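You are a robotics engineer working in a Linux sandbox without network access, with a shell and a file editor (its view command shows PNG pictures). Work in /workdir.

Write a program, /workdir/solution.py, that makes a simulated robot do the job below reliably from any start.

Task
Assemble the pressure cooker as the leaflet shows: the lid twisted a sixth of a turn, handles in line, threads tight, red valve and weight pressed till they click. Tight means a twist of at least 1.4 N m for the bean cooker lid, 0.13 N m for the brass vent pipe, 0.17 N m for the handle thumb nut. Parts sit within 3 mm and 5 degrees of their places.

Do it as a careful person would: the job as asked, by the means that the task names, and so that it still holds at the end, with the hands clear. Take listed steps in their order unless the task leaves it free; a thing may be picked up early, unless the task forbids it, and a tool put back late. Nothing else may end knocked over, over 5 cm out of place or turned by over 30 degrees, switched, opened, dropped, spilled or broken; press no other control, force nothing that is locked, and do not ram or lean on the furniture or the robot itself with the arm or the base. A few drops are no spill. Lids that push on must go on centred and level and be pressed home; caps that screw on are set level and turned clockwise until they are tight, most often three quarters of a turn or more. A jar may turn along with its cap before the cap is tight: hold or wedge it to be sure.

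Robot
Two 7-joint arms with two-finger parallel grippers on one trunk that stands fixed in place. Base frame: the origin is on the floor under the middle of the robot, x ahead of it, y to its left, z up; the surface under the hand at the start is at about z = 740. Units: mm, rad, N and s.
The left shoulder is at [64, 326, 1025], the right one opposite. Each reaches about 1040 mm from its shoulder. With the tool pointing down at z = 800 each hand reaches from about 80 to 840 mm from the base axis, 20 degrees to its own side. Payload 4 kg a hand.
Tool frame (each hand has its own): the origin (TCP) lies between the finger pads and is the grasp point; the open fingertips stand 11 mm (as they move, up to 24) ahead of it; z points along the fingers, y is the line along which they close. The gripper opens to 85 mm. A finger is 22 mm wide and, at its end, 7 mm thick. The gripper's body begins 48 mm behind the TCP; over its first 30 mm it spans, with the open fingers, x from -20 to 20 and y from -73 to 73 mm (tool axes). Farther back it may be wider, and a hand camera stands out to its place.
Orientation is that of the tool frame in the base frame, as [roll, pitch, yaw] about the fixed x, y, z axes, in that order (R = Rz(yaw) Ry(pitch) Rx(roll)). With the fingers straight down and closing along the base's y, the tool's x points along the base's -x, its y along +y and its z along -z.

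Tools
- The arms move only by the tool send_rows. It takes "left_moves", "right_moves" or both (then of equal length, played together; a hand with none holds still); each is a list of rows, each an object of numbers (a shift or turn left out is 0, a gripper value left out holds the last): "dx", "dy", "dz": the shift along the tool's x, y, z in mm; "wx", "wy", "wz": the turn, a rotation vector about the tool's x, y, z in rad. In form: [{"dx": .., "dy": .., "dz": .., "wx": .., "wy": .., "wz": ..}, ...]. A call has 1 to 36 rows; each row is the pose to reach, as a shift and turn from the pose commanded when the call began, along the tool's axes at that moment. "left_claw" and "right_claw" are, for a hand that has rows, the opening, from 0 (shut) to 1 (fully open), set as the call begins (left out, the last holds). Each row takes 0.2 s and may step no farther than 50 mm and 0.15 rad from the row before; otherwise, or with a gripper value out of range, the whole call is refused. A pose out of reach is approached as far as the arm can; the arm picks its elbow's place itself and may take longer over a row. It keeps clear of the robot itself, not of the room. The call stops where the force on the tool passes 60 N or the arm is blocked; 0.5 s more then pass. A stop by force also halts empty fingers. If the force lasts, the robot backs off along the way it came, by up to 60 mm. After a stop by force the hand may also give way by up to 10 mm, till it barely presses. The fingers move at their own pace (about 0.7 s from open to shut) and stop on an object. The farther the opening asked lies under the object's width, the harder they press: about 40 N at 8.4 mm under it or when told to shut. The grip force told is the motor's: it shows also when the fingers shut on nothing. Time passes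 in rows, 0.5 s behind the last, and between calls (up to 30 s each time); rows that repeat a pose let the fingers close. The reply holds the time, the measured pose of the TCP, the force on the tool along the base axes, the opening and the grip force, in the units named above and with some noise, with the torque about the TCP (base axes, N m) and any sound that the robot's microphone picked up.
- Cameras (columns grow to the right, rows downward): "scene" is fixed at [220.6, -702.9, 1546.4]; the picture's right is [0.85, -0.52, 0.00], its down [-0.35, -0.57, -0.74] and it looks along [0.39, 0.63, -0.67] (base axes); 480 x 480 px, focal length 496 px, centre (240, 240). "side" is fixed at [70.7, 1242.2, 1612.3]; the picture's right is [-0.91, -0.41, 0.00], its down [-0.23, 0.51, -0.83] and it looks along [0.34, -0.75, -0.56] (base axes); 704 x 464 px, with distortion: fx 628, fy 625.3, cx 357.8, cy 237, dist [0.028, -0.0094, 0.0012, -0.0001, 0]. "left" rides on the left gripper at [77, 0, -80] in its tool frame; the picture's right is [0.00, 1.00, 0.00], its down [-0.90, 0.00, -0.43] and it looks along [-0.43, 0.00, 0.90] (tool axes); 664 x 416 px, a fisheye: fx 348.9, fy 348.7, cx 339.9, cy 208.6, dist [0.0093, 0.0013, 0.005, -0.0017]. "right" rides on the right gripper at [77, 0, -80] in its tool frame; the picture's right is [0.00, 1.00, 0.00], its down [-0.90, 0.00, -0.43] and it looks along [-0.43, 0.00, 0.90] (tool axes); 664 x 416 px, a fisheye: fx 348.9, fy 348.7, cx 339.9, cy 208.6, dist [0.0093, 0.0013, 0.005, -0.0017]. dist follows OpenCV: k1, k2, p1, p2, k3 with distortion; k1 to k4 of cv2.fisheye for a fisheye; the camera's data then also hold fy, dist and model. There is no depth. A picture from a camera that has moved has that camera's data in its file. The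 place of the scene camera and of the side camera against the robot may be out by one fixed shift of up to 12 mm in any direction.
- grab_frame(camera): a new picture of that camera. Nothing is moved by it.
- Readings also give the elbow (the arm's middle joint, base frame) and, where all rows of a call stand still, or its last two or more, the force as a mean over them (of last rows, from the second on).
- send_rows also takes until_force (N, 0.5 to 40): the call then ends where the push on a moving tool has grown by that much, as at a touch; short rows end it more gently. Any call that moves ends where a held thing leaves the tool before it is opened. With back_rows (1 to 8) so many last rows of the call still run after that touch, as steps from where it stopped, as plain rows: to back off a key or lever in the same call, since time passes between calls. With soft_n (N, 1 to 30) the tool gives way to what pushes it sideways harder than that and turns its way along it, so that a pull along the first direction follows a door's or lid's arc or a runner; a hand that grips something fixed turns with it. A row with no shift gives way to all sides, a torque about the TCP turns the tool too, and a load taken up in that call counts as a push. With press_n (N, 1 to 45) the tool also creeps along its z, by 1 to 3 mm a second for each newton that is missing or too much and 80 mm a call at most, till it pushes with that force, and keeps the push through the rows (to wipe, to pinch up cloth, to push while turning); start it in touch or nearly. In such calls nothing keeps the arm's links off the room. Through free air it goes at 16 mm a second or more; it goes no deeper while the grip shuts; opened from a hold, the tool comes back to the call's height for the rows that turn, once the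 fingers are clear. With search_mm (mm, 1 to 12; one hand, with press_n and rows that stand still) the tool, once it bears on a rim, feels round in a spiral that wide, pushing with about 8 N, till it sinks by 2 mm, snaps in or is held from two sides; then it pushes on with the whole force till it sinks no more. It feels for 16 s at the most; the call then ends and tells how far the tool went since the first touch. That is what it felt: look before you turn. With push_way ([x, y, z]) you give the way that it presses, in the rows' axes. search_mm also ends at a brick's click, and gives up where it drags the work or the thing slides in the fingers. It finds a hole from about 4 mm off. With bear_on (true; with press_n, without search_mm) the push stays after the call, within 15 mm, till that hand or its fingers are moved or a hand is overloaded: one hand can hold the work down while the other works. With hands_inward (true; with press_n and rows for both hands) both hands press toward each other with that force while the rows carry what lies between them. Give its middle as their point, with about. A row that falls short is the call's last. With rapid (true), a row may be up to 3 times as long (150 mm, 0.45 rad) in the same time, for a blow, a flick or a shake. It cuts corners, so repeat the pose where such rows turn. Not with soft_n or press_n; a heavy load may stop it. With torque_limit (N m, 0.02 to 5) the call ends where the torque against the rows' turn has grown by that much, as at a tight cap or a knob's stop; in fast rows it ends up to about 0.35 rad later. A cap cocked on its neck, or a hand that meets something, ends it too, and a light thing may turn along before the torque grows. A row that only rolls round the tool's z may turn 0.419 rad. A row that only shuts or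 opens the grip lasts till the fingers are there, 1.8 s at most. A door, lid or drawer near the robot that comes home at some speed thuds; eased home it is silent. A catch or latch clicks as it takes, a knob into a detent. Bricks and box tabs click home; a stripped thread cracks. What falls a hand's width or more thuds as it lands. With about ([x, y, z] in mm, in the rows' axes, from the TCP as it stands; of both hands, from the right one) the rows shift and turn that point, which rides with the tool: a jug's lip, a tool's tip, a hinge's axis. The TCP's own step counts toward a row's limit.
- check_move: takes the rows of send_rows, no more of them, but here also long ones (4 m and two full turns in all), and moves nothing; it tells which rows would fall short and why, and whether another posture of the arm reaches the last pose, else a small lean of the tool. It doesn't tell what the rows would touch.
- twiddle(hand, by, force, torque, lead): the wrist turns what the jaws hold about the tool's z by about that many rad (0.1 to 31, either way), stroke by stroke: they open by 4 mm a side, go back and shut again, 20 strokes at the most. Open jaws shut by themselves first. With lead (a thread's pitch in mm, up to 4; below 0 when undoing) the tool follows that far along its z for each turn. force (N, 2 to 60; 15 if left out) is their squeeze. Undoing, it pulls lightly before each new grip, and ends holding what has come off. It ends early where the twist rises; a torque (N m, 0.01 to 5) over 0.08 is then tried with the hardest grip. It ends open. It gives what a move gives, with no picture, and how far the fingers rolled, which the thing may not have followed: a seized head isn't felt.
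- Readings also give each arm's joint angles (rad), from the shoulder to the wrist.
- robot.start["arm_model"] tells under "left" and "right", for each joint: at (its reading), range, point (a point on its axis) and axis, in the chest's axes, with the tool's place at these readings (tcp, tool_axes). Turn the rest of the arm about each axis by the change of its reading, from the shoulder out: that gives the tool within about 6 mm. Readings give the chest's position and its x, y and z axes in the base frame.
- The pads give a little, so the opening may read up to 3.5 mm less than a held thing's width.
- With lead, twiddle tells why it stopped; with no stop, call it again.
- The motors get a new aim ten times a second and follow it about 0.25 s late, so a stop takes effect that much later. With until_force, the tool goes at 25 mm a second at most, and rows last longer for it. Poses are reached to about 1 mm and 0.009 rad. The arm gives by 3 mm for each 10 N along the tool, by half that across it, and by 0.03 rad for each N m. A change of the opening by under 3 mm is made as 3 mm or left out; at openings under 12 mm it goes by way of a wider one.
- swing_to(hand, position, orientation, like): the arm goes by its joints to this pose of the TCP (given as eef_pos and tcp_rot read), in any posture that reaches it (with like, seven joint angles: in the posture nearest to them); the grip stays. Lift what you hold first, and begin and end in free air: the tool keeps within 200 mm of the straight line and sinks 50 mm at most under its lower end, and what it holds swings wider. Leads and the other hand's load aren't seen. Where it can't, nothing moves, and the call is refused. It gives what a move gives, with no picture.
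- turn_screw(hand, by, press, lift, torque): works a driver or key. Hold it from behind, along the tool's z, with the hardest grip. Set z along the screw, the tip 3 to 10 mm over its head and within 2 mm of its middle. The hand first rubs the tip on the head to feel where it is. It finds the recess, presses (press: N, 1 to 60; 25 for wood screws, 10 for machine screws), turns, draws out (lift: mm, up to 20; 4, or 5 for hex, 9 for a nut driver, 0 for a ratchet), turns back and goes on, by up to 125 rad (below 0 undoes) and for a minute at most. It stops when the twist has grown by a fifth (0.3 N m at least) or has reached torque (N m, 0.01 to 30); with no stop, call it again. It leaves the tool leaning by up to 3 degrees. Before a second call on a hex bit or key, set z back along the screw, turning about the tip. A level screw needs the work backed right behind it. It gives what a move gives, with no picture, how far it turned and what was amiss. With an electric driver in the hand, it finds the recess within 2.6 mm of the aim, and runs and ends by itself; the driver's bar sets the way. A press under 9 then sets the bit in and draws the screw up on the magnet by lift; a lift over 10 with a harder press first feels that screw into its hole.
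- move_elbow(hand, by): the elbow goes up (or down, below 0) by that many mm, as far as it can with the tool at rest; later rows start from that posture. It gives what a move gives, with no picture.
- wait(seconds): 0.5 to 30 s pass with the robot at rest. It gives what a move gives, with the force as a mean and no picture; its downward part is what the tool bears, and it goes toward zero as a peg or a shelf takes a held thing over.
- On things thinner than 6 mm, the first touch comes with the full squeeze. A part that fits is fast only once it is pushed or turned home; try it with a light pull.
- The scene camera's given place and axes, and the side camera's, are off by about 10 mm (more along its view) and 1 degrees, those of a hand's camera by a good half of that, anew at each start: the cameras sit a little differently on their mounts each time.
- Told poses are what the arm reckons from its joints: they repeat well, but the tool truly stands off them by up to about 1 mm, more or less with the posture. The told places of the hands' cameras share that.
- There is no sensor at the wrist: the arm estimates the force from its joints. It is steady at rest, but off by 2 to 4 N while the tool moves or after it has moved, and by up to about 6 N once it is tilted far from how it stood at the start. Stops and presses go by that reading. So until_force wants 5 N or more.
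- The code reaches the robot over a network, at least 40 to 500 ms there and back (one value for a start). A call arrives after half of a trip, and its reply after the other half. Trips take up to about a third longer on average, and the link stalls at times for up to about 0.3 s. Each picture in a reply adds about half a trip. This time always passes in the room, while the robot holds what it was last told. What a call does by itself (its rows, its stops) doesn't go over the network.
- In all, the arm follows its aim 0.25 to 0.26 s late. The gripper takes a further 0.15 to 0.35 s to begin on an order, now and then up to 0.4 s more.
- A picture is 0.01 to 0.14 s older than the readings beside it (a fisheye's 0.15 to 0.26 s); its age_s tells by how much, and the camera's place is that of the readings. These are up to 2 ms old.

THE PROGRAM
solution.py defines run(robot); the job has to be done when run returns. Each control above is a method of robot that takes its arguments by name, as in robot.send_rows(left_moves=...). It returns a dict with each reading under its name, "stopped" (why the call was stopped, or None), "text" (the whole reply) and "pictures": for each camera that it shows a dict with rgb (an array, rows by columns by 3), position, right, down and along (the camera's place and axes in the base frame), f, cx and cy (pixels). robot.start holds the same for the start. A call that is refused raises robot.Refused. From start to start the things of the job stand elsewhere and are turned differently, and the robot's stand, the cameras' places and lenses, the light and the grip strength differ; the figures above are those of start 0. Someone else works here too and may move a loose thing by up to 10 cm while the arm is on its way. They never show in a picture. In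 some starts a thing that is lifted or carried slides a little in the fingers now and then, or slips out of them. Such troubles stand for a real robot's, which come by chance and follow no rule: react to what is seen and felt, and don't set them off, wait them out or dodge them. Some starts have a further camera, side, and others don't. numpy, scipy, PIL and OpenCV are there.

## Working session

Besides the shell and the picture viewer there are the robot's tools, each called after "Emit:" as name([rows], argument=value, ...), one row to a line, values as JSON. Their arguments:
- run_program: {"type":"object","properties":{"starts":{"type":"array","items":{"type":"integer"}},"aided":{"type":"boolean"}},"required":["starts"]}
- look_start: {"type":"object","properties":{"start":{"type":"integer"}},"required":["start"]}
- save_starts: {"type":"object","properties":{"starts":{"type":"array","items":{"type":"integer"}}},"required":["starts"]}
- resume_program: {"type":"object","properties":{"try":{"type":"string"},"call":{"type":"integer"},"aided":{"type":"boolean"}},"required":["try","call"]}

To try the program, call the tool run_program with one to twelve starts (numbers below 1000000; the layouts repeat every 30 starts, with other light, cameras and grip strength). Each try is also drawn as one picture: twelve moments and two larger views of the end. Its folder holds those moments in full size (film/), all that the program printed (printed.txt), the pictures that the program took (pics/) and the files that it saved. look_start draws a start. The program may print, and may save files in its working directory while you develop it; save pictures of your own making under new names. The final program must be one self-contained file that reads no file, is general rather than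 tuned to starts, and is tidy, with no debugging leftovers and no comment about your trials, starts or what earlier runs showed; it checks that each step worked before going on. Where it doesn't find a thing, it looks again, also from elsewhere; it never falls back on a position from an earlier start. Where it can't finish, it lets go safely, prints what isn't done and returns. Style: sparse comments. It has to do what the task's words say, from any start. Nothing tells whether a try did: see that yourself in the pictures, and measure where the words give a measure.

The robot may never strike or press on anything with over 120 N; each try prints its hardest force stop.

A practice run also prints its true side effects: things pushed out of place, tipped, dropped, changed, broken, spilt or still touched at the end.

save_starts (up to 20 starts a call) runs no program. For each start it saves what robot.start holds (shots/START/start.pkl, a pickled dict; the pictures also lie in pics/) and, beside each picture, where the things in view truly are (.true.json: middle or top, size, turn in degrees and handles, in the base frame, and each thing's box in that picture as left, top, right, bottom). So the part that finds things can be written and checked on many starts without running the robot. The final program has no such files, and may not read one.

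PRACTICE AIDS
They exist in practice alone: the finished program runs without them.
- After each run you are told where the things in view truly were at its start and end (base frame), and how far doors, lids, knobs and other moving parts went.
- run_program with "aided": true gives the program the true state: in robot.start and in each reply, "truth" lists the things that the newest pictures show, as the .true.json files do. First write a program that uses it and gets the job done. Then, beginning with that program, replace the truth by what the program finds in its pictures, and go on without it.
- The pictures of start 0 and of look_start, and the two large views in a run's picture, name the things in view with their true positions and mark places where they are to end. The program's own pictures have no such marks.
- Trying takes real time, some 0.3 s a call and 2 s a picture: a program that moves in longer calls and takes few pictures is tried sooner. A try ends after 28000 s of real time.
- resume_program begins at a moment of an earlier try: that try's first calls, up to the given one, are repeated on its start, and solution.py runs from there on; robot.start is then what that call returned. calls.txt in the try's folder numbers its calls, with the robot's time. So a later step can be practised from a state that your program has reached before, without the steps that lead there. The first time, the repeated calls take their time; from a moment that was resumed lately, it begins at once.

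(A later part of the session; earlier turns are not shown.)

```bash
cd /workdir; cat dev/p6_scene.py
```

```text
# ---------------------------------------------------------------- where the things are

def ranked(found, least=-math.inf):
    """Those of some poses and their scores that score more than the least, the best first."""
    return sorted((t for t in found if t[1] > least), key=lambda t: -t[1])


class Scene:
    def __init__(self):
        self.shapes, self.poses, self.joined = dict(SHAPES), {}, set()
        self.leaflet = level([2000, 0, TABLE])

    @property
    def host(self):
        """What stands for the pot: the lid, once the two are one."""
        return "lid" if "pot" in self.joined else "pot"

    def is_bulky(self, name):
        """Whether a thing is a large part that may come to lie aslant."""
        return name in ("ring", "lid", "handle") and name != self.host

    def cloud(self, name):
        return self.poses[name](self.shapes[name].cloud)

    def points(self, but=None):
        return np.concatenate([self.leaflet(LEAFLET)] + [self.cloud(name) for name in self.poses if name != but])

    def attach(self, name, host):
        self.shapes[host] = self.shapes[host].plus(self.shapes[name], self.poses[host].inv @ self.poses.pop(name))
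        self.joined.add(name)

    def covers(self, name, point):
        """The other things that are near enough to hide a part of this one."""
        reach = KINDS[name].radius + KINDS[name].half + 40
        return [(self.shapes[other], pose) for other, pose in self.poses.items()
                if other != name and np.linalg.norm((self.cloud(other) - point)[:, :2], axis=1).min() < reach]

    def burdens(self, name):
        """The small parts that lie on a large one."""
        outline = cKDTree(self.cloud(name)[:, :2])
        return [other for other in SMALL if other in self.poses and name not in SMALL
                and np.mean(outline.query(self.cloud(other)[:, :2])[0] < 3) > 0.2]

    def ground(self, name, point):
        """The height of what lies under a thing whose middle is at a point."""
        below, reach = self.points(name), 14 if name in SMALL else 100
        below = below[np.linalg.norm((below - point)[:, :2], axis=1) < reach, 2]
        return below[below < point[2]].max(initial=TABLE)

    def rate(self, name, pose, views, slack=FLAT, spans=(8, 4, 2, 2)):
        """Fits a thing to the views. Gives its pose and a score from its edges, its paint and its support."""
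        shape, kind = self.shapes[name], KINDS[name]
        pose, score = fit(shape, pose, views, slack, spans, self.covers(name, pose.p))
        share = 0.4 if kind.paint == "steel" else 0.7
        score *= 1 - share + share * painted(shape, pose, views)
        cloud = pose(shape.cloud[::3])
        if kind.tilts and abs(cloud[:, 2].min() - TABLE) > 2.5:
            near = self.points(name)
            if cloud[:, 2].min() < TABLE or nearest(cloud, near[np.abs(near - pose.p).max(1) < 60]) > 3.5:
                score *= 0.6
        return pose, score

    def match(self, name, point, yaw, views):
        """The best pose for a thing seen at a point, and its score."""
        shape, kind = self.shapes[name], KINDS[name]
        views = best_views(views, point) or ([] if kind.tilts else views)
        if not views:
            return Pose(point), 0.0
        if not kind.tilts:
            return self.align(name, level(point, yaw) @ Pose(-np.array(kind.middle)), views)
        rests = np.unique(np.maximum(self.ground(name, point + UP * 25) - np.arange(0, 30, 4), TABLE))
        sight = np.mean([(view.eye - point) / (view.eye - point)[2] for view in views], 0)
        shifts = np.c_[grid((7.5, 1.5), (7.5, 1.5)), np.zeros(121)]
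        shifts = (shifts + (rests - rests[0])[:, None, None] * sight).reshape(-1, 3)
        tries = []
        for R in attitudes(kind):
            pose = Pose(point - R @ kind.middle, R)
            response, pose = scan(shape, pose + sight * (rests[0] - pose(shape.cloud)[:, 2].min()), views, shifts, 40)
            tries.append((response, pose))
        tries.sort(key=lambda t: -t[0])
        plain = [t for t in tries if abs(t[1].axis[2]) > 0.999]
        tries = tries[:6] + [t for t in plain if t[1].axis[2] > 0][:1] + [t for t in plain if t[1].axis[2] < 0][:1]
        return max((self.settle(name, pose, views) for _, pose in tries), key=lambda t: t[1])

    def align(self, name, pose, views, slack=FLAT):
        """Finds which way round a large thing lies, and fits it."""
        kind, shifts = KINDS[name], np.c_[grid((4, 2), (4, 2)), np.zeros(25)]
        yaws = np.arange(0, 360, 180 if kind.half else 360 if name == "ring" else 4) * DEG
        poses = [pose.turned(pose.axis * yaw, middle(name, pose)) for yaw in yaws]
        tries = sorted((scan(self.shapes[name], pose, views, shifts, 120) for pose in poses), key=lambda t: -t[0])
        return max((self.rate(name, pose, views, slack) for _, pose in tries[:2 if kind.half else 1]), key=lambda t: t[1])

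    def settle(self, name, pose, views):
        """Fits a part that may be tilted, and takes it as level if that fits about as well."""
        pose, score = self.rate(name, pose, views, FREE, (4, 3, 2))
        if abs(pose.axis[2]) > 0.94:
            plumb = pose.turned(turn_of(turn_onto(pose.axis, UP * np.sign(pose.axis[2]))), middle(name, pose))
            plumb, plain = self.rate(name, plumb, views, (8, 8, 2, 1e-4, 1e-4, 0.3), (3, 2))
            if plain * 1.08 > score:
                return plumb, plain * 1.08
        return pose, score * (0.8 if name in ("nut", "washer") and abs(pose.axis[2]) < 0.6 else 1)

    def holds_still(self, name, pose, views):
        """Whether the last view shows a thing at its pose as the others do, or is too much hidden to tell."""
        shape, covers = self.shapes[name], self.covers(name, pose.p)
        before, now = (fit(shape, pose, some, (1, 1, 0.1, 1e-4, 1e-4, 1e-3), (3, 2), covers)[1] for some in (views, views[-1:]))
        return now > 0.45 * before or seen_edges(shape, pose, views[-1], covers)[2].sum() < 12

    def find(self, name, views, area, tries=5, height=None):
        """Searches an area for a thing. Gives the poses that it may have, with their scores, the best first."""
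        kind, found = KINDS[name], []
        height = height or TABLE + (13 if kind.tilts else kind.middle[2])
        for _, point, yaw in sorted(sightings(kind, views, height, *area), key=lambda s: -s[0]):
            if len(found) < tries and not self.taken(name, point):
                found.append(self.match(name, point, yaw, views))
                if found[-1][1] > 1.7 * kind.least:
                    break
        return ranked(found)

    def find_fallen(self, name, views, point):
        """Searches near a point for a large part that may have come to rest on other things."""
        if not self.is_bulky(name):
            return []
        kind, (rim, along), tries = KINDS[name], outline_of(name), []
        for centres, turns in resting(rim * [1, 1, 0] - UP * kind.middle[2], self.points(name), point, kind.half):
            points, directions = centres[:, None] + rim @ turns.transpose(0, 2, 1), along @ turns.transpose(0, 2, 1)
            evidence = sum(view.roughly_shows(points, directions) for view in views)
            for _ in range(8):
                k = evidence.argmax()
                tries.append((Pose(centres[k], turns[k]) @ Pose(-np.array(kind.middle)), evidence[k]))
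                evidence[np.abs(points - points[k]).max((1, 2)) < 25] = -1
        leans, shifts, fits = np.c_[grid((0.07, 0.035), (0.07, 0.035)), np.zeros(25)], grid(*[(8, 2)] * 3), []
        for pose, _ in ranked(tries)[:10]:
            poses = [pose.turned(pose.R @ lean, middle(name, pose)) for lean in leans]
            fits.append(fit(SHAPES[name], best_scan(SHAPES[name], poses, best_views(views, pose.p) or views, shifts), views, FREE))
        return [self.align(name, pose, views, FREE) for pose, _ in ranked(fits)[:4]]

    def taken(self, name, point):
        """Whether what shows at a point is some other thing."""
        for other, pose in self.poses.items():
            x, y, z = pose.inv(point) - KINDS[other].middle
            off = math.hypot(max(abs(x) - KINDS[other].half, 0), y, z * (other in SMALL))
            if name in SMALL and other not in (name, "ring", "board") and off < KINDS[other].radius and z < 15:
                return True
            if {name, other} == {"ring", "lid"} and off < 40:
                return True
        x, y, _ = self.leaflet.inv(point)
        return x > 15 and abs(y) < 200


# ---------------------------------------------------------------- keeping clear

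def hand_boxes(gap):
    """The hand as boxes that reach back without end: x from, x to, |y| from, |y| to, and z of the front."""
    tip, half = tip_reach(gap), gap / 2
    return np.array([(-11, 11, half, half + 7, tip), (-9, 9, half, half + 14, tip - 6),
                     (-20, 20, half, half + 29, tip - 38), (-20, 20, 0, 74, -47), (-57, 38, 0, 39, -85),
                     (38, 100, 0, 16, -83), (0, 80, 0, 53, -143), (-60, 60, 0, 60, -265)], float)


def clearance(tool, gap, points):
    """How near the hand comes to the points."""
    q, boxes = tool.inv(points), hand_boxes(gap)
    x, y, z = q[:, :1], np.abs(q[:, 1:2]), q[:, 2:]
    out = np.maximum.reduce([boxes[:, 0] - x, x - boxes[:, 1], boxes[:, 2] - y, y - boxes[:, 3], z - boxes[:, 4]])
    return float(out.min(initial=1e3))


def lowest(tool, gap):
    """The height of the hand's lowest point."""
    boxes, (a, b, c) = hand_boxes(gap), tool.R[2]
    heights = np.minimum(a * boxes[:, 0], a * boxes[:, 1]) - abs(b) * boxes[:, 3] + c * boxes[:, 4]
    heights[0] += 5.35 * (abs(a) + abs(c) - math.hypot(a, c))
    return tool.p[2] + heights.min()


class Obstacles:
    def __init__(self, points):
        self.points, self.tree = points, cKDTree(points)

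    def room(self, tool, gap, load=None, floor=TABLE, droop=0.33):
        """How near a hand and its load, which may droop between the pads, come to the obstacles or the floor."""
        near = self.points[np.abs(self.points - tool([0, 0, -120]))[:, :2].max(1) < 210]
        room = min(clearance(tool, gap, near), lowest(tool, gap) - floor)
        if load:
            cloud = SHAPES[load.name].cloud
            cloud = load.pose(cloud[::len(cloud) // 300])
            cloud = np.r_[tool(cloud), tool(cloud) - UP * droop * np.abs(cloud[:, :1])]
            room = min(room, cloud[:, 2].min() - floor, self.tree.query(cloud, distance_upper_bound=60)[0].min())
        return room


def leaning(arm, point, yaw, lean, distance):
    """A tool pose that points at a point from a distance, leaning away from the shoulder."""
    tool = hand(point + UP * distance, yaw)
    return tool.turned(np.cross(way(arm.bearing(point)), UP) * lean, point)


def raised(arm, pose, height=0):
    """The pose at no less than a height, straightened and drawn in as far as the arm needs."""
    pose, out = Pose(at(pose.p, max(height, pose.p[2])), pose.R), way(arm.bearing(pose.p))
    while pose.axis @ out < -0.03 and not arm.reaches(pose):
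        pose = pose.turned(np.cross(out, UP) * 0.04)
    while norm(pose([0, 0, -309.5]) - arm.shoulder) > 722:
        pose -= way(arm.bearing(pose.p)) * 5
    return pose
```

```bash
cd /workdir; cat dev/p8_handle.py
```

```text
# ---------------------------------------------------------------- gripping

# How a thing is gripped: its width there, the heights between which the pads bear on it, the height of the
# fingertips when it is taken from straight above, and how far from its axis that is, along and across the jaws.
Hold = collections.namedtuple("Hold", "width low high tips along across")
HOLDS = {
    "pot": Hold(15, 113, 123, 89, 0, 94), "ring": Hold(10, 0, 9.5, 2.5, 0, 93), "lid": Hold(7.2, 41.5, 53, 43.2, 0, 0),
    "handle": Hold(29.8, 0, 17.6, 2.5, 30, 0), "weight": Hold(31.6, 13.8, 27.5, 9, 0, 0),
    "valve": Hold(17.5, 7.4, 17.7, 9.5, 0, 0), "pipe": Hold(19, 0, 14, 2.5, 0, 0),
    "washer": Hold(22.4, 0, 2.7, 2, 0, 0), "nut": Hold(24.4, 0, 11.8, 2.5, 0, 0),
}
PLUMB = ("pot", "nut", "valve", "washer", "pipe")
Load = collections.namedtuple("Load", "name pose width")
Plan = collections.namedtuple("Plan", "arm grip width opening final")


def righted(name, pose):
    """The same pose with its axis upward, if the thing looks alike from both ends."""
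    if name in ("nut", "washer") and pose.axis[2] < 0:
        return pose.turned(pose.R[:, 0] * math.pi, middle(name, pose))
    return pose


def pad_frames(name):
    """The places of the jaws' middle on a thing, with y along the line of closing."""
    hold = HOLDS[name]
    for yaw in np.arange(0, 360, 180 if name == "handle" else 15) * DEG:
        for across in {hold.across, -hold.across}:
            yield level([hold.along, 0, 0], yaw) @ hand([0, across, 0], 0)


def plain_grips(name):
    """Grips from above on a standing thing, in its frame. What would tip under a push or twist gets a plumb hand."""
    hold = HOLDS[name]
    tips, centre = hold.tips, UP * (hold.low + hold.high) / 2
    for frame, pitch in itertools.product(pad_frames(name), (0,) if name in PLUMB else (0, 20 * DEG)):
        tool = (frame + UP * (tips + tip_reach(hold.width))).turned(frame.R[:, 1] * pitch, frame.p + centre)
        yield tool + UP * (tips - lowest(tool, hold.width))


def leaning_grips(name, pose):
    """Grips across a thing's axis or on its ends: the tool's pose, the width, and how deep it lies between the pads."""
    hold, length = HOLDS[name], SHAPES[name].cloud[:, 2].max()
    if name in SMALL and 4 * DEG < pose.tilt < 176 * DEG:
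        pose = Pose(pose.p, turn(UP * heading(pose.axis)) @ turn([0, pose.tilt, 0]))
    band = np.linspace(hold.low, hold.high, 7)[:, None] * UP
    ways = [(pose.R @ frame.R[:, 1], pose(frame.p + band + [x, 0, 0]), hold.width, flaw) for frame in pad_frames(name)
            for x, flaw in (((46, 0), (0, 1), (95, 2)) if name == "handle" else ((0, 0),))]
    ways += [(pose.axis * side, pose([UP * length / 2] * 7), length, 4) for side in (1, -1) if name in SMALL]
    for y, line, width, flaw in ways:
        down, tip = unit(y * y[2] - UP), tip_reach(width)
        for pitch in np.arange(-40, 60, 5) * DEG if abs(y[2]) < 0.3 else ():
            R = np.c_[np.cross(y, down), y, down] @ turn([0, pitch, 0])
            for x, depth in itertools.product((-5, 0, 5), (0, 2, 4, 6, 9)):
                tool = Pose(line[3] - R @ [x, 0, tip - depth], R)
                q = (line - tool.p) @ R
                deep = np.clip(np.minimum(11 - np.abs(q[:, 0]), tip - q[:, 2]), 0, 6).mean()
                if deep > 0.12 * (hold.high - hold.low) and lowest(tool, width + 14) > TABLE + 1.2:
                    yield tool, width, deep - flaw


def landings(load, slack=0.0):
    """The pitches of the hand at which a load can be set down, and whether it then stands."""
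    name, held, width = load
    lean = math.atan2(held.axis[0], -held.axis[2])
    tilts = {"nut": (0, 180), "washer": (0, 180)}.get(name, (0, 90, -90) if name in SMALL else (0,))
    ways = [(wrap(lean - tilt * DEG), abs(tilt) != 90) for tilt in tilts]
    for pitch, stands in ways if abs(held.axis[1]) < 0.7 else [(0, False)]:
        tool = hand(UP, 0, pitch)
        bottom = (tool @ held)(SHAPES[name].cloud[::3])[:, 2].min()
        if abs(pitch / DEG - 8) < 49 + 2 * slack and (name == "washer" or lowest(tool, width + 14) + slack > bottom + 0.3):
            yield pitch, stands


def way_in(grip):
    """The way from which a grip is approached: as nearly from above as the jaws allow."""
    y = grip.R[:, 1]
    return unit(UP - y * y[2])


class Handler(Lookout):
    def __init__(self, robot):
        super().__init__(robot)
        self.reserved, self.stuck, self.tried = np.zeros((0, 3)), set(), []

    def best_grip(self, name, choices, final=False):
        """The best of the choices (worth, arm, tool pose, width) that is in reach and has room, or None."""
        others, own, plans = Obstacles(self.scene.points(name)), Obstacles(self.scene.cloud(name)), []
        for worth, arm, grip, width in sorted(choices, key=lambda c: -c[0]):
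            if plans and worth + 14 < max(plan[0] for plan in plans) or len(plans) > 60:
                break
            if not arm.reaches(grip, grip + UP * 25):
                continue
            path = [grip + way_in(grip) * rise for rise in (0, 20, 45, 80, 120)]
            worth -= 10 * sum(norm(grip.p - old.p) < 15 and np.trace(grip.R.T @ old.R) > 2.8 for old in self.tried)
            for slack, opening in (2, width + 16), (0, width + 8):
                room = min(others.room(grip, gap, floor=0) for gap in (width, opening))
                if room > 1.2 and all(own.room(tool, opening) > 0.8 for tool in path[:3] if name in ("ring", "lid")):
                    above = min(others.room(tool, opening) for tool in path[1:])
                    if above > 2:
                        plans.append((worth + slack + 1.5 * min(room, above, 8), Plan(arm, grip, width, opening, final)))
        return max(plans, key=lambda plan: plan[0])[1] if plans else None

    def ways_to(self, name, seats):
        """The arms and grips from above with which a thing can be brought to one of its seats."""
        return [(arm, grip) for arm in self.arms for grip in plain_grips(name) if self.best_seat(arm, grip.inv, seats)]

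    def plan_take(self, name, ways):
        pose = self.scene.poses[name] = righted(name, self.scene.poses[name])
        grips = [(arm, level(pose.p, pose.yaw) @ grip) for arm, grip in ways
                 if pose.tilt < (4 if name in SMALL else 1) * DEG]
        return self.best_grip(name, [(-arm.strain(grip), arm, grip, HOLDS[name].width) for arm, grip in grips], True)

    @staticmethod
    def best_seat(arm, held, seats):
        """Of the poses that a load may be given, the one that the arm reaches with most ease, or None."""
        for seat in sorted(seats, key=lambda seat: arm.strain(seat @ held.inv)):
            if arm.reaches(seat @ held.inv, seat @ held.inv + UP * 45):
                return seat
        return None

    def plan_shift(self, name, ways=()):
        """A grip with which a thing can be set down elsewhere, standing if that can be."""
        pose = self.scene.poses[name] = righted(name, self.scene.poses[name])
        arms, takers = [arm for arm in self.arms if arm.span(pose.p) < 950], dict(ways)
        grips, choices = list(leaning_grips(name, pose)), []
        if name == "washer" and pose.tilt < 4 * DEG:
            grips += [(level(pose.p) @ grip, HOLDS[name].width, 6) for grip in plain_grips(name)]
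        for grip, width, deep in grips:
            ends = [100 * stands - 8 * abs(pitch) for pitch, stands in landings(Load(name, grip.inv @ pose, width))]
            if ends:
                worth = max(ends) + 6 * deep - 30 * abs(grip.R[2, 1])
                choices += [(worth + 12 * (arm in takers) - arm.strain(grip), arm, grip, width) for arm in arms]
        return self.best_grip(name, choices)

    def reach_for(self, name, planner):
        """Plans a grip, has that arm look at the thing, plans anew and shuts the jaws on it. Gives the plan."""
        scene, looked = self.scene, None
        if name not in scene.poses:
            self.locate(name)
        for _ in range(6):
            plan = planner()
            if plan is None and looked:
                self.stuck.add(name)
                raise Trouble(f"no grip on the {name} was found")
            if plan is None or plan.arm is not looked:
                looked = plan.arm if plan else min(self.arms, key=lambda a: a.span(scene.poses[name].p))
                self.locate(name, looked)
                continue
            arm, grip, width, opening, _ = plan
            known, back = scene.poses[name], way_in(grip)
            self.tried.append(grip)
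            self.travel(arm, raised(arm, grip + back * 45), opening)
            views = [*self.views, arm.look()]
            if not scene.holds_still(name, known, views):
                looked = None
                continue
            pose = scene.rate(name, known, views, (1, 1, 0.5, 1e-4, 1e-4, 1e-3), (3, 2))[0]
            grip += pose.p - known.p
            arm.go(grip + back * 25, step=15)
            if arm.move(grip, step=4, until_force=9)["stopped"] and norm(arm.pose.p - grip.p) > 2.5:
                raise Trouble(f"the fingers met something on their way to the {name}")
            if name == "washer" and pose.tilt < 4 * DEG:  # so thin that the fingers go past it or down to what it lies on
                arm.move(grip - UP * 7, step=1.5, until_force=5, settle=0)
            if abs(arm.jaws(0) - width) > 3.6:
                raise Trouble(f"the jaws missed the {name}")
            held, centre = arm.pose.inv @ pose, (grip.inv @ pose).p[1]
            arm.load = Load(name, held + np.array([0, centre - held.p[1], 0]), width)
            del scene.poses[name]
            return plan
        raise Trouble(f"the {name} did not stay in its place")

    def pick(self, name, planner):
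        for other in self.scene.burdens(name) if name in self.scene.poses else ():
            if self.plan_shift(other):
                self.shift(other)
        plan = self.reach_for(name, planner)
        arm = plan.arm
        arm.go(arm.aim + way_in(arm.aim) * 20, raised(arm, arm.aim + way_in(arm.aim) * 45), step=10)
        if not self.holds(arm):
            raise Trouble(f"the {name} slipped out")
        if name == "handle":
            self.check_load(arm)
        return plan

    @staticmethod
    def holds(arm):
        return arm.load is not None and arm.gap > arm.load.width - 4.5

    def check_load(self, arm):
        """Sees how far the load has slid or tipped between the pads."""
        name, held, width = arm.load
        view, shape, tool = arm.look(), SHAPES[name], arm.pose
        view.held, frame = [], level(UP, tool.yaw).R
        slack = {"ring": (2, 0.3, 3, 0.03, 0.03, 1e-4), "lid": (0.5, 0.1, 3, 0.01, 0.02, 0.05),
                 "handle": (0.5, 0.05, 3, 1e-4, 0.02, 0.003)}.get(name, (0.03, 0.03, 3, 1e-4, 0.002, 1e-4))
        tips = np.arange(-24, 25, 3) * DEG if name == "handle" else [0]
        poses = [(tool @ held).turned(tool.R[:, 1] * tip, tool.p) for tip in tips]
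        pose = best_scan(shape, poses, [view], np.arange(-11, 8, 0.5)[:, None] * UP)
        pose, score = fit(shape, pose, [view], slack, (4, 3, 2), frame=frame)
        if name == "handle":
            poses = [pose @ Pose([x, 0, 0]) for x in range(-100, 101, 4)]
            pose = best_scan(shape.crosswise, poses, [view], grid((2, 0.5)) * pose.R[:, 0], 100)
            pose, score = fit(shape, pose, [view], slack, (4, 3, 2), frame=frame)
        if not self.holds(arm) or score < 0.2:
            raise Trouble(f"the {name} is not held as it was taken")
        arm.load = Load(name, tool.inv @ pose, width)
        return arm.load.pose

    def places(self, arm, pitch, takers):
        """Tool poses of a pitch that set the load down in a free place near one of the takers, the best first."""
        name, held, width = arm.load
        cloud, taken = SHAPES[name].cloud, cKDTree(np.r_[self.scene.points(), self.reserved][:, :2])
        spots, ranked = grid((300, 15), (750, 15)) + [600, 0], []
        spans = np.array([np.linalg.norm(spots - a.shoulder[:2], axis=1) for a in (arm, *takers)])
        strain = np.abs(spans[0] - 500) / 8 + np.maximum(spans[1:].min(0) - 600, 0)
        strain += np.linalg.norm(spots - arm.aim.p[:2], axis=1) / 15
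        for yaw in np.arange(0, 360, 30) * DEG:
            tool = hand([0, 0, 0], yaw, pitch)
            bottom = min((tool @ held)(cloud)[:, 2].min(), lowest(tool, width + 14))
            tool -= at(middle(name, tool @ held), bottom - TABLE)
            outline = (tool @ held)(cloud[::len(cloud) // (12 if name in SMALL else 150)])[:, :2] + spots[:, None]
            inside = np.minimum(outline - self.table[0], self.table[1] - outline).min((1, 2))
            good = np.flatnonzero((inside > 12) & (spans[0] < 720) & (spans[1:].min(0) < 720))
            free = np.minimum(taken.query(outline[good], distance_upper_bound=90)[0].min(1), 2 * inside[good])
            bearings = np.arctan2(*(spots[good] - arm.shoulder[:2]).T[::-1])
            slant = 10 * np.abs(wrap(yaw - bearings))
            if abs((tool @ held).axis[2]) < 0.7:
                slant += 60 * np.abs(np.abs(wrap(heading((tool @ held).axis) - bearings)) - 100 * DEG)
            costs = strain[good] + slant - 2 * np.minimum(free, 80 if name in SMALL else 35)
            ranked += [(cost, tool + at(spots[k], 0)) for cost, k, f in zip(costs, good, free) if f > 8]
        return [tool for _, tool in sorted(ranked, key=lambda t: t[0])[:2000]]

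    def can_go_on(self, name, pose, ways, obstacles):
        """Whether a thing that is put so can be taken by one of the ways or, if it lies, be stood up."""
        pose, opening, room = righted(name, pose), HOLDS[name].width + 16, 10
        grips = [(arm, level(at(pose.p, TABLE), pose.yaw) @ grip) for arm, grip in ways[::1 + len(ways) // 12]]
        if pose.axis[2] < 0.7:
            tips = [hand(middle(name, pose), heading(pose.axis * side), pitch * DEG) for side, pitch in ((1, -35), (-1, 55))]
            grips, room = [(arm, tip - tip.axis * 22) for arm in self.arms for tip in tips], 25
        return any(arm.reaches(grip, grip + UP * 25 + way(arm.bearing(grip.p)) * 6)
                   and all(obstacles.room(grip + UP * rise, opening, floor=0) > room for rise in (0, 50, 100))
                   for arm, grip in grips)

    def plan_put(self, arm, ways):
        """Where to set the load down: standing if that can be, and then so that the job can go on with it."""
        name, held, width = arm.load
        obstacles = Obstacles(np.r_[self.scene.points(), self.reserved])
        options = [(not stands, any_place, abs(pitch), pitch) for pitch, stands in landings(arm.load, 1.5)
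                   for any_place in (False, True) if any_place or ways or not stands]
        for lies, any_place, _, pitch in sorted(options) + [(True, True, 0, 0)]:
            for tool in self.places(arm, pitch, [arm] if lies or any_place else list(dict(ways))):
                if (arm.reaches(tool, tool + UP * 50)
                        and all(obstacles.room(tool + UP * rise, width + 14, arm.load, 0, 0) > 7 for rise in (0, 40, 80))
                        and (any_place or self.can_go_on(name, tool @ held, ways, obstacles))):
                    if ways and any_place and not lies and abs(pitch) < 0.3:
                        self.stuck.add(name)
                    return tool
        raise Trouble(f"there is no free place for the {name}")

    def put(self, arm, ways=()):
        tool, (_, held, width) = self.plan_put(arm, ways), arm.load
        self.travel(arm, tool + UP * 35)
        arm.go(tool + UP * 14, step=10)
        arm.move(tool - UP * 3, step=2, until_force=5, settle=0)
        self.release(arm, width + 14, tool @ held)

    def release(self, arm, opening, pose):
        self.scene.poses[arm.load.name], arm.load = pose, None
        arm.jaws(opening)
        arm.go(arm.aim + UP * 20, raised(arm, arm.aim + UP * 50), step=12)

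    def shift(self, name, ways=()):
        self.put(self.pick(name, lambda: self.plan_shift(name, ways)).arm, ways)

    def fetch(self, name, seats):
        """Takes a thing from straight above, after standing it up within reach if need be. Gives the arm."""
        ways = self.ways_to(name, seats)
        for _ in range(6):
            if not ways or name in self.stuck:
                break
            plan = self.pick(name, lambda: self.plan_take(name, ways) or self.plan_shift(name, ways))
            if plan.final:
                return plan.arm
            self.put(plan.arm, ways)
        self.stuck.add(name)
        raise Trouble(f"the {name} could not be brought within reach")

    def recover(self):
        """Frees the hands after a step has gone wrong."""
        for arm in self.arms:
            arm.rest()
            if arm.load and self.holds(arm) and arm.load.name != "pot":
                arm.move(raised(arm, arm.pose + UP * 40), step=10, until_force=25)
                self.put(arm)
            elif norm(arm.aim.p - arm.home.p) > 5:
                if arm.load:
                    name, lost, arm.load = arm.load.name, arm.pose @ arm.load.pose, None
                    self.scene.poses[name] = level(at(lost.p, self.scene.ground(name, middle(name, lost))), lost.yaw)
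                    self.dropped.add(name)
                arm.jaws(min(85, max(arm.gap + 14, 30)))
                arm.move(arm.pose + UP * 20, raised(arm, arm.pose + UP * 60), step=10)
        for arm in self.arms:
            self.park(arm)
```

```bash
cd /workdir; cat dev/p9_job.py
```

```text
# ---------------------------------------------------------------- the job

LID_TURN, LID_TORQUE = 60 * DEG, 2.1
SNAPPING = {"valve": (12, 20, 30), "weight": (12, 20)}  # the forces that a grip passes on without sliding far
SAG = 0.12  # the arm gives sideways under a push, so the push leans the other way
AHEAD = np.array([10.0, 0, 0])

# Where a part goes on the lid: how far along it, the height of the rim or stud that it must pass, how much lower it
# has surely done so, its height at home, and the twist with which it is screwed on.
Seat = collections.namedtuple("Seat", "x top entry home torque")
SEATS = {
    "handle": Seat(STUD_X, 65.7, 6, PLATE_TOP, 0), "nut": Seat(STUD_X, 65.7, 3, 53.4, 0.26),
    "valve": Seat(SOCKET_X, 39.1, -2, 31.5, 0), "washer": Seat(0, 53, 3, BOSS_TOP, 0),
    "pipe": Seat(0, 53, 2.3, 44.3, 0.24), "weight": Seat(0, 80.3, 6, 58.5, 0),
}
PROBES = [(0, 0), (0, 4), (0, 0)] + [r * way(a * DEG)[:2] for r, step in ((1.3, 60), (2.5, 40)) for a in range(0, 360, step)]


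def seat_poses(name, place):
    """The poses in which a thing is at home on a pot or, if it belongs on the lid, on a lid."""
    if name == "lid":
        return [place @ level(UP * LID_Z, LID_TURN)]
    home = UP * POT_LEDGE if name == "ring" else [SEATS[name].x, 0, SEATS[name].home]
    return [place @ level(home, yaw) for yaw in np.arange(0, 360, 360 if name == "handle" else 15) * DEG]


def bracket_grip(lid):
    return hand(lid([72, 0, 28.5 + tip_reach(21)]), lid.yaw)


def pot_grip(pot):
    return hand(pot([222, 0, 104]), pot.yaw, -25 * DEG)


def handle_grip(lid):
    return hand(lid([225, 0, 55]), lid.yaw, -35 * DEG)


class Assembly(Handler):
    @staticmethod
    def can_mount(arm, name, pot, pitch=20 * DEG):
        p = pot([SEATS[name].x + HOLDS[name].along, 0, LID_Z + SEATS[name].home + HOLDS[name].tips + 70])
        yaws = (pot.yaw, pot.yaw + math.pi) if name == "handle" else (arm.bearing(p),)
        return any(arm.reaches(hand(p, yaw, lean)) for yaw in yaws for lean in {0, 0 if name in PLUMB else pitch})

    def workable(self, pot):
        """Whether the arms reach all that is left to do on a pot that stands so."""
        grips = [bracket_grip(pot @ level(UP * LID_Z, yaw)) + UP * 25 for yaw in (LID_TURN, 0)]
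        if self.scene.host == "pot" and not (self.left.reaches(*grips) and self.right.reaches(pot_grip(pot) + UP * 50)):
            return False
        screwed = [name for name, seat in SEATS.items() if seat.torque and name not in self.scene.joined]
        if not all(self.can_mount(self.left, name, pot) and self.right.reaches(handle_grip(pot) + UP * (LID_Z + 55))
                   for name in screwed):
            return False
        return all(any(self.can_mount(arm, name, pot) for arm in self.arms) for name in SEATS if name not in self.scene.joined)

    def hindrances(self, now, goal, others):
        """What sliding the pot to a goal costs, and the things that are to be taken out of its way first."""
        shift, cost, blockers = (goal.p - now.p)[:2], 0, []
        for name, points in others.items():
            off = points[:, :2] - now.p[:2]
            along = np.clip(off @ shift / (shift @ shift + 1e-9), 0, 1)
            swept = np.linalg.norm(off - along[:, None] * shift, axis=1).min()
            hit = swept < min(104, np.linalg.norm(off, axis=1).min() - 1)
            if name in SEATS:
                x, y, _ = goal.inv(self.scene.poses[name]([HOLDS[name].along, 0, 0]))
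                hit |= min(math.hypot(x, y) - 107, math.hypot(max(abs(x - 175) - 70, 0), y) - 15) < 68
                arm = min(self.arms, key=lambda arm: arm.span(points[0]))
                cost += (900 if name in self.stuck else 200) * (not self.can_mount(arm, name, goal + AHEAD))
                cost += 15 * (not self.can_mount(arm, name, goal, 0))
            if hit:
                cost += 4000 if name in ("board", *self.stuck) else 60 if name in SEATS else 300
                blockers += [name] * (name != "board")
        return cost, blockers

    def plan_pot(self):
        """The best place for the pot, and the things to be taken out of its way."""
        scene, best = self.scene, (math.inf, None, [])
        now = level(at(scene.poses[scene.host].p, TABLE), scene.poses[scene.host].yaw)
        others = {name: scene.cloud(name)[::3] for name in scene.poses if name != scene.host}
        moves = grid((260, 13), (220, 13), (30 * (scene.host == "pot"), 15))
        efforts = 0.3 * np.hypot(*moves.T[:2]) + 2 * np.abs(moves[:, 2]) + 150 * moves.any(1)
        for effort, (x, y, yaw) in zip(np.sort(efforts), moves[np.argsort(efforts)]):
            goal = level(now.p + [x, y, 0], now.yaw + yaw * DEG)
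            if effort > best[0] or goal.p[0] < self.table[0, 0] + 85:
                continue
            if scene.host == "lid" and not any(arm.reaches(bracket_grip(goal) + UP * (LID_Z + 30)) for arm in self.arms):
                continue
            workable = self.workable(goal + AHEAD * (effort > 0))
            if workable or self.stuck:
                cost, blockers = self.hindrances(now, goal, others)
                best = min(best, (effort + cost + 2000 * (not workable), goal, blockers), key=lambda plan: plan[0])
        if best[1] is None:
            raise Trouble("there is no place for the pot that both arms reach")
        return best[1:]

    def plan_drag(self, goal):
        """A grip at the side that leads when the pot is slid."""
        name, pose, choices = self.scene.host, self.scene.poses[self.scene.host], []
        grips, width = [level(pose.p, pose.yaw) @ grip for grip in plain_grips(name)], HOLDS[name].width
        if name == "lid":
            grips, width = [bracket_grip(pose), bracket_grip(pose).turned(UP * math.pi)], 30 if "handle" in self.scene.joined else 21
        for grip, arm in itertools.product(grips, self.arms):
            end = (goal + UP * (pose.p[2] - TABLE)) @ pose.inv @ grip
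            side = unit(at(end.p - goal.p, 0))
            if (name == "lid" or side @ way(goal.yaw) < 0.7) and arm.reaches(end, end + UP * 25):
                choices.append((40 * side @ unit(at(goal.p - pose.p, 0)) - arm.strain(grip), arm, grip, width))
        return self.best_grip(name, choices)

    def place_pot(self):
        """Slides the pot to where both arms can work on it."""
        scene, name = self.scene, self.scene.host
        if name not in scene.poses:
            self.locate(name)
        for _ in range(4):
            goal, blockers = self.plan_pot()
            shift = at(goal.p - scene.poses[name].p, 0)
            self.reserved = np.concatenate([goal(COOKER) - shift * s for s in np.linspace(0, 1, 6)])
            for other in blockers:
                if self.plan_shift(other):
                    self.shift(other, self.ways_to(other, seat_poses(other, goal + UP * LID_Z * (other in SEATS))))
            self.reserved = goal(COOKER)
            self.stuck.clear()
            if norm(shift) < 1 and abs(wrap(goal.yaw - scene.poses[name].yaw)) < DEG:
                return
            plan = self.reach_for(name, lambda: self.plan_drag(goal))
            arm, held = plan.arm, plan.arm.load.pose
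            arm.move((goal + UP * ((arm.aim @ held).p[2] - TABLE)) @ held.inv, step=5, pivot=held.p, until_force=25)
            self.release(arm, plan.width + 20, arm.pose @ held)
            self.locate(name)
        raise Trouble("the pot did not stay where it was put")

    def ready_pot(self):
        pose = self.scene.poses.get(self.scene.host) or self.locate(self.scene.host)
        if self.stuck or not self.workable(level(at(pose.p, TABLE), pose.yaw)):
            self.place_pot()
        return self.scene.poses[self.scene.host]

    def aim_load(self, arm, seats, height):
        """Brings the load over one of its seats. Gives the tool pose that puts it there."""
        for _ in range(2):
            seat = self.best_seat(arm, arm.load.pose, seats)
            if seat is None:
                raise Trouble(f"the place of the {arm.load.name} is out of reach")
            self.travel(arm, raised(arm, seat @ arm.load.pose.inv + UP * height))
            before, held = arm.load.pose, self.check_load(arm)
            if norm(before.p - held.p) < 3:
                break
        return seat @ held.inv

    def feel(self, arm, tools, top, entry):
        """Lowers the load gently at one tool pose after the other till it passes what lies top above it."""
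        tops = []
        for tool in tools:
            arm.approach(tool + UP * (max(tops, default=top) + 3))
            arm.move(tool - UP * 3, step=1.5, until_force=6, settle=0)
            height = arm.pose.p[2] - tool.p[2]
            if not self.holds(arm):
                break
            if height < max(tops, default=top) - entry:
                return height
            tops.append(height)
            arm.go(arm.aim + UP * 5, step=5)
        raise Trouble(f"the {arm.load.name} did not go on")

    def is_in_pot(self, name):
        """Whether the ring or the lid lies centred and level at its height in the pot."""
        pose, pot = self.scene.poses.get(name), self.scene.poses.get("pot")
        height, slack = (POT_LEDGE, 2.4) if name == "ring" else (LID_Z, 3.8)
        return bool(pose and pot) and max(norm((pose.p - pot.p)[:2]), abs(pose.p[2] - pot.p[2] - height), 100 * pose.tilt) < slack

    def set_ring(self):
        arm = self.fetch("ring", seat_poses("ring", self.ready_pot()))
        pot = self.locate("pot", arm)
        tool = self.aim_load(arm, seat_poses("ring", pot), 35)
        tool += UP * max(0.5, pot.p[2] + POT_TOP + 0.8 - lowest(tool, arm.gap))
        arm.approach(tool + UP * 9)
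        arm.move(tool, step=1.5, until_force=6)
        self.release(arm, 22, pot + UP * POT_LEDGE)
        return arm

    def seal(self):
        arm = None if self.is_in_pot("ring") else self.set_ring()
        pose, score = self.scene.rate("ring", self.locate("pot", arm) + UP * POT_LEDGE, self.views, FREE)
        if score > 0.15:
            self.scene.poses["ring"] = pose
        else:
            self.locate("ring", arm)
        if not self.is_in_pot("ring"):
            raise Trouble("the ring does not lie on the ledge")
        self.scene.attach("ring", "pot")

    def set_lid(self):
        self.ready_pot()
        seats = seat_poses("lid", self.locate("pot", self.left))
        arm = self.fetch("lid", seats)
        tool = self.aim_load(arm, seats, 35)
        tools = [tool.turned(UP * yaw * DEG) + np.r_[shift, 0] for shift, yaw in
                 (((0, 0), 0), ((0, 0), 2), ((0, 0), -2), ((2, 0), 0), ((-2, 0), 0), ((0, 2), 0), ((0, -2), 0))]
        self.feel(arm, tools, 7, 3.5)
        self.release(arm, 25, arm.pose @ arm.load.pose)

    def view_closed_pot(self):
        """Finds the lid, and the pot under it by its handle. Gives the angle from the one to the other."""
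        scene, pot = self.scene, self.scene.poses["pot"]
        lid = self.locate("lid", self.left, [70, -40 * math.sin(scene.poses["lid"].yaw - pot.yaw), 115])
        if abs(lid.p[2] - TABLE - LID_Z) < 3.5:
            poses = [level(at(lid.p, TABLE), pot.yaw + yaw * DEG) for yaw in (0, -2, 2, -4, 4)]
            slack = (0.3, 0.3, 0.3, 1e-4, 1e-4, 0.1)
            scene.poses["pot"] = max((scene.rate("pot", pose, self.views, slack) for pose in poses), key=lambda t: t[1])[0]
        if not self.is_in_pot("lid"):
            raise Trouble("the lid does not sit on the pot")
        return wrap(lid.yaw - scene.poses["pot"].yaw)

    def clamp(self, arm, name, grip_of, width):
        """Shuts a hand on the closed pot, at a place given by the pose of the lid or the pot."""
        known = self.scene.poses[name]
        self.travel(arm, raised(arm, grip_of(known) + UP * 55), width + 22, alone=arm is self.right)
        pose, score = self.scene.rate(name, known, [arm.look()], (2, 2, 0.1, 1e-4, 1e-4, 0.02), (6, 3, 2))
        grip = grip_of(pose if name == "lid" and score > KINDS[name].least else known)
        arm.go(grip + UP * 35, step=15)
        arm.move(grip, step=4, until_force=9)
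        if norm(arm.pose.p - grip.p) > 3 or abs(arm.jaws(0) - width) > 4:
            raise Trouble(f"the {arm.name} hand has no hold on the {name}")

    def unclamp(self, opening):
        self.left.jaws(opening)
        self.right.jaws(52)
        for arm in self.arms:
            arm.aim = arm.pose
            arm.go(arm.aim + UP * 25, raised(arm, arm.aim + UP * 60), step=12)

    def twist_lid(self):
        """The right hand holds the pot by its handle while the left one turns the lid by its bracket."""
        scene, left = self.scene, self.left
        self.clamp(self.right, "pot", pot_grip, 29)
        self.clamp(left, "lid", bracket_grip, 21)
        lid, tight = scene.poses["lid"], False
        to_go, about = wrap(lid.yaw - scene.poses["pot"].yaw), left.pose.inv(at(lid.p, left.pose.p[2]))
        while to_go > -0.3 and not tight:
            step, more = 0.14 if to_go > 0.45 else 0.05, {"press_n": 8} if to_go > 0.65 else {}
            reply = left.send([row(vector=UP * step / 2)] + [row(vector=UP * step)] * 5, about=about.tolist(), **more)
            twist = left.read("moment")[2] + np.cross(left.pose.p - lid.p, left.read("mean force"))[2] / 1000
            to_go, tight = to_go - step, abs(twist) > LID_TORQUE
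            if reply["stopped"]:
                break
        scene.poses["lid"] = level(lid.p, scene.poses["pot"].yaw + max(to_go, 0))
        self.unclamp(58)
        return tight

    def close(self):
        if not self.is_in_pot("lid"):
            self.set_lid()
        self.view_closed_pot()
        if not (self.twist_lid() and abs(self.view_closed_pot()) < 3.5 * DEG):
            raise Trouble("the lid is not tight with the handles in line")
        self.scene.attach("pot", "lid")

    def miss(self, name):
        """How far a part is beside its seat and above it."""
        lid, pose, seat = self.scene.poses.get("lid"), self.scene.poses.get(name), SEATS[name]
        if not (lid and pose):
            return math.inf, math.inf
        pose = lid.inv @ righted(name, pose)
        askew = pose.tilt > 5 * DEG or name == "handle" and abs(pose.yaw) > 3 * DEG
        return math.inf if askew else math.hypot(pose.p[0] - seat.x, pose.p[1]), pose.p[2] - seat.home

    def insert(self, name):
        """Brings a part onto its stud or into its socket. Gives the arm, which still holds it."""
        seat = SEATS[name]
        arm, top = self.fetch(name, seat_poses(name, self.ready_pot())), seat.top - seat.home
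        lid = self.locate("lid", arm, [seat.x + HOLDS[name].along, 0, seat.top + 10 + HOLDS[name].tips])
        tool = self.aim_load(arm, seat_poses(name, lid), top + 14)
        height = self.feel(arm, [tool + level(UP, tool.yaw).R[:, :2] @ probe for probe in PROBES], top, seat.entry)
        if name == "handle" and height > 5:
            tool = Pose(at(arm.pose.p, tool.p[2]), tool.R)
            tools = [tool.turned(UP * yaw * DEG, lid([seat.x, 0, 0])) for yaw in (1, -1, 2, -2, 3, -3)]
            self.feel(arm, tools, height, 5)
        return arm

    def twiddle(self, arm, by):
        """Runs a thread down lightly. Tells whether it has met resistance."""
        stopped = self.link.call("twiddle", hand=arm.name, by=by, force=15, torque=0.08, lead=1.0)["stopped"]
        arm.aim = arm.pose
        return bool(stopped)

    @staticmethod
    def wrench(arm, torque, opening):
        """One firm stroke in small steps. Tells whether the twist has grown by the torque."""
        def step():
            arm.send([row(vector=UP * 0.05)] * 3)
            return arm.read("moment")[2]

        arm.go(hand(arm.aim.p, arm.bearing(arm.aim.p) + 0.9), opening=opening)
        idle = np.mean([step() for _ in range(5)])
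        arm.jaws(0)
        twists = [idle] * 2
        while len(twists) < 30 and np.mean(twists[-3:]) < idle + torque:
            twists.append(step())
        arm.jaws(opening)
        return np.mean(twists[-3:]) >= idle + torque

    def press(self, arm, forces):
        """Presses down ever harder till there is a click, and eases off."""
        push = (unit(-UP - SAG * way(arm.bearing(arm.aim.p))) @ arm.aim.R).tolist()
        for force in forces:
            if not self.link.clicked:
                arm.rest(6, press_n=force, push_way=push)
        arm.rest(6, press_n=2, push_way=push)

    def fasten(self, arm):
        """Starts the load's thread or presses it in, if it needs that, and lets go."""
        name = arm.load.name
        seat, home = SEATS[name], seat_poses(name, self.scene.poses["lid"])[0]
        if seat.torque:
            self.twiddle(arm, 10)
        elif name in SNAPPING:
            self.link.clicked = False
            self.press(arm, SNAPPING[name])
        self.release(arm, HOLDS[name].width + 16, home + UP * 3 * bool(seat.torque))

    def push_home(self, name, arm):
        """Presses on a part's top with shut fingers."""
        top = self.scene.poses[name]([0, 0, SHAPES[name].cloud[:, 2].max() + tip_reach(0)])
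        tool = hand(top, arm.bearing(top))
        self.travel(arm, raised(arm, tool + UP * 35), 0)
        arm.approach(tool + UP * 5)
        arm.move(tool - UP * 3, step=1.5, until_force=6, settle=0)
        self.press(arm, (12, 20, 30, 38, 45))
        arm.go(raised(arm, arm.aim + UP * 40), step=12)

    def view_part(self, name, arm):
        """Finds a part that should be on its seat."""
        scene, seat = self.scene, SEATS[name]
        homes = seat_poses(name, self.locate("lid", arm, [seat.x, 0, seat.top + 25]))
        lifts = np.arange(0, seat.top - seat.home, 0.5)[:, None] * UP
        pose = best_scan(SHAPES[name], homes[:4 if name == "pipe" else 1], self.views, lifts)
        slack = FREE if name == "handle" else (1, 1, 2, 1e-4, 1e-4, 0.3)
        pose, score = scene.rate(name, pose, self.views, slack, (4, 3, 2))
        if score > 0.2:
            scene.poses[name] = pose
        else:
            self.locate(name)

    def tighten(self, name):
        """The right hand holds the cooker by the lid's handle while the left one screws a part tight."""
        scene, seat, hold = self.scene, SEATS[name], HOLDS[name]
        height = seat.home + self.miss(name)[1] + hold.tips + tip_reach(hold.width)
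        self.clamp(self.right, "lid", handle_grip, 30)
        self.clamp(self.left, "lid", lambda lid: hand(lid([seat.x, 0, height]), self.left.bearing(lid.p)), hold.width)
        tight = any(self.twiddle(self.left, 20) and self.wrench(self.left, seat.torque, hold.width + 16) for _ in range(5))
        scene.poses[name] = seat_poses(name, scene.poses["lid"])[0]
        self.unclamp(hold.width + 16)
        if not tight:
            raise Trouble(f"the {name} did not get tight")

    def is_on(self, name):
        beside, above = self.miss(name)
        return beside < 2.5 and above < SEATS[name].top - SEATS[name].home + 0.5

    def is_home(self, name):
        beside, above = self.miss(name)
        return beside < 2 and abs(above) < 1.8

    def mount(self, name):
        seat, arm = SEATS[name], self.left
        if max(np.abs(self.miss(name))) < 40:
            self.view_part(name, arm)
        if not (self.is_on(name) if seat.torque or name in SNAPPING else self.is_home(name)):
            arm = self.insert(name)
            self.fasten(arm)
            self.view_part(name, arm)
        if self.is_on(name) and seat.torque:
            self.tighten(name)
            self.view_part(name, self.left)
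        if self.is_on(name) and name in SNAPPING and not (self.link.clicked and self.is_home(name)):
            self.link.clicked = False
            self.push_home(name, arm)
            self.view_part(name, arm)
        if not self.is_home(name):
            raise Trouble(f"the {name} is not home")
        self.scene.attach(name, "lid")
        self.link.clicked = False

    def attempt(self, step):
        """Carries out a step, anew if it goes wrong. Tells whether it worked."""
        self.tried = []
        for _ in range(8):
            try:
                step()
                return True
            except Trouble as trouble:
                print(f"Setback: {trouble}.")
            try:
                self.recover()
            except Trouble as trouble:
                print(f"Setback: {trouble}.")
        return False


def run(robot):
    job = Assembly(robot)
    steps = [("finding the parts", job.survey), ("placing the pot", job.place_pot), ("the ring", job.seal),
             ("the lid", job.close)] + [(f"the {name}", functools.partial(job.mount, name)) for name in SEATS]
    steps.append(("taking the hands away", job.recover))
    for k, (_, step) in enumerate(steps):
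        if not job.attempt(step):
            print("Not done: " + ", ".join(what for what, _ in steps[k:]) + ".")
            return
    print("The cooker is assembled.")
```

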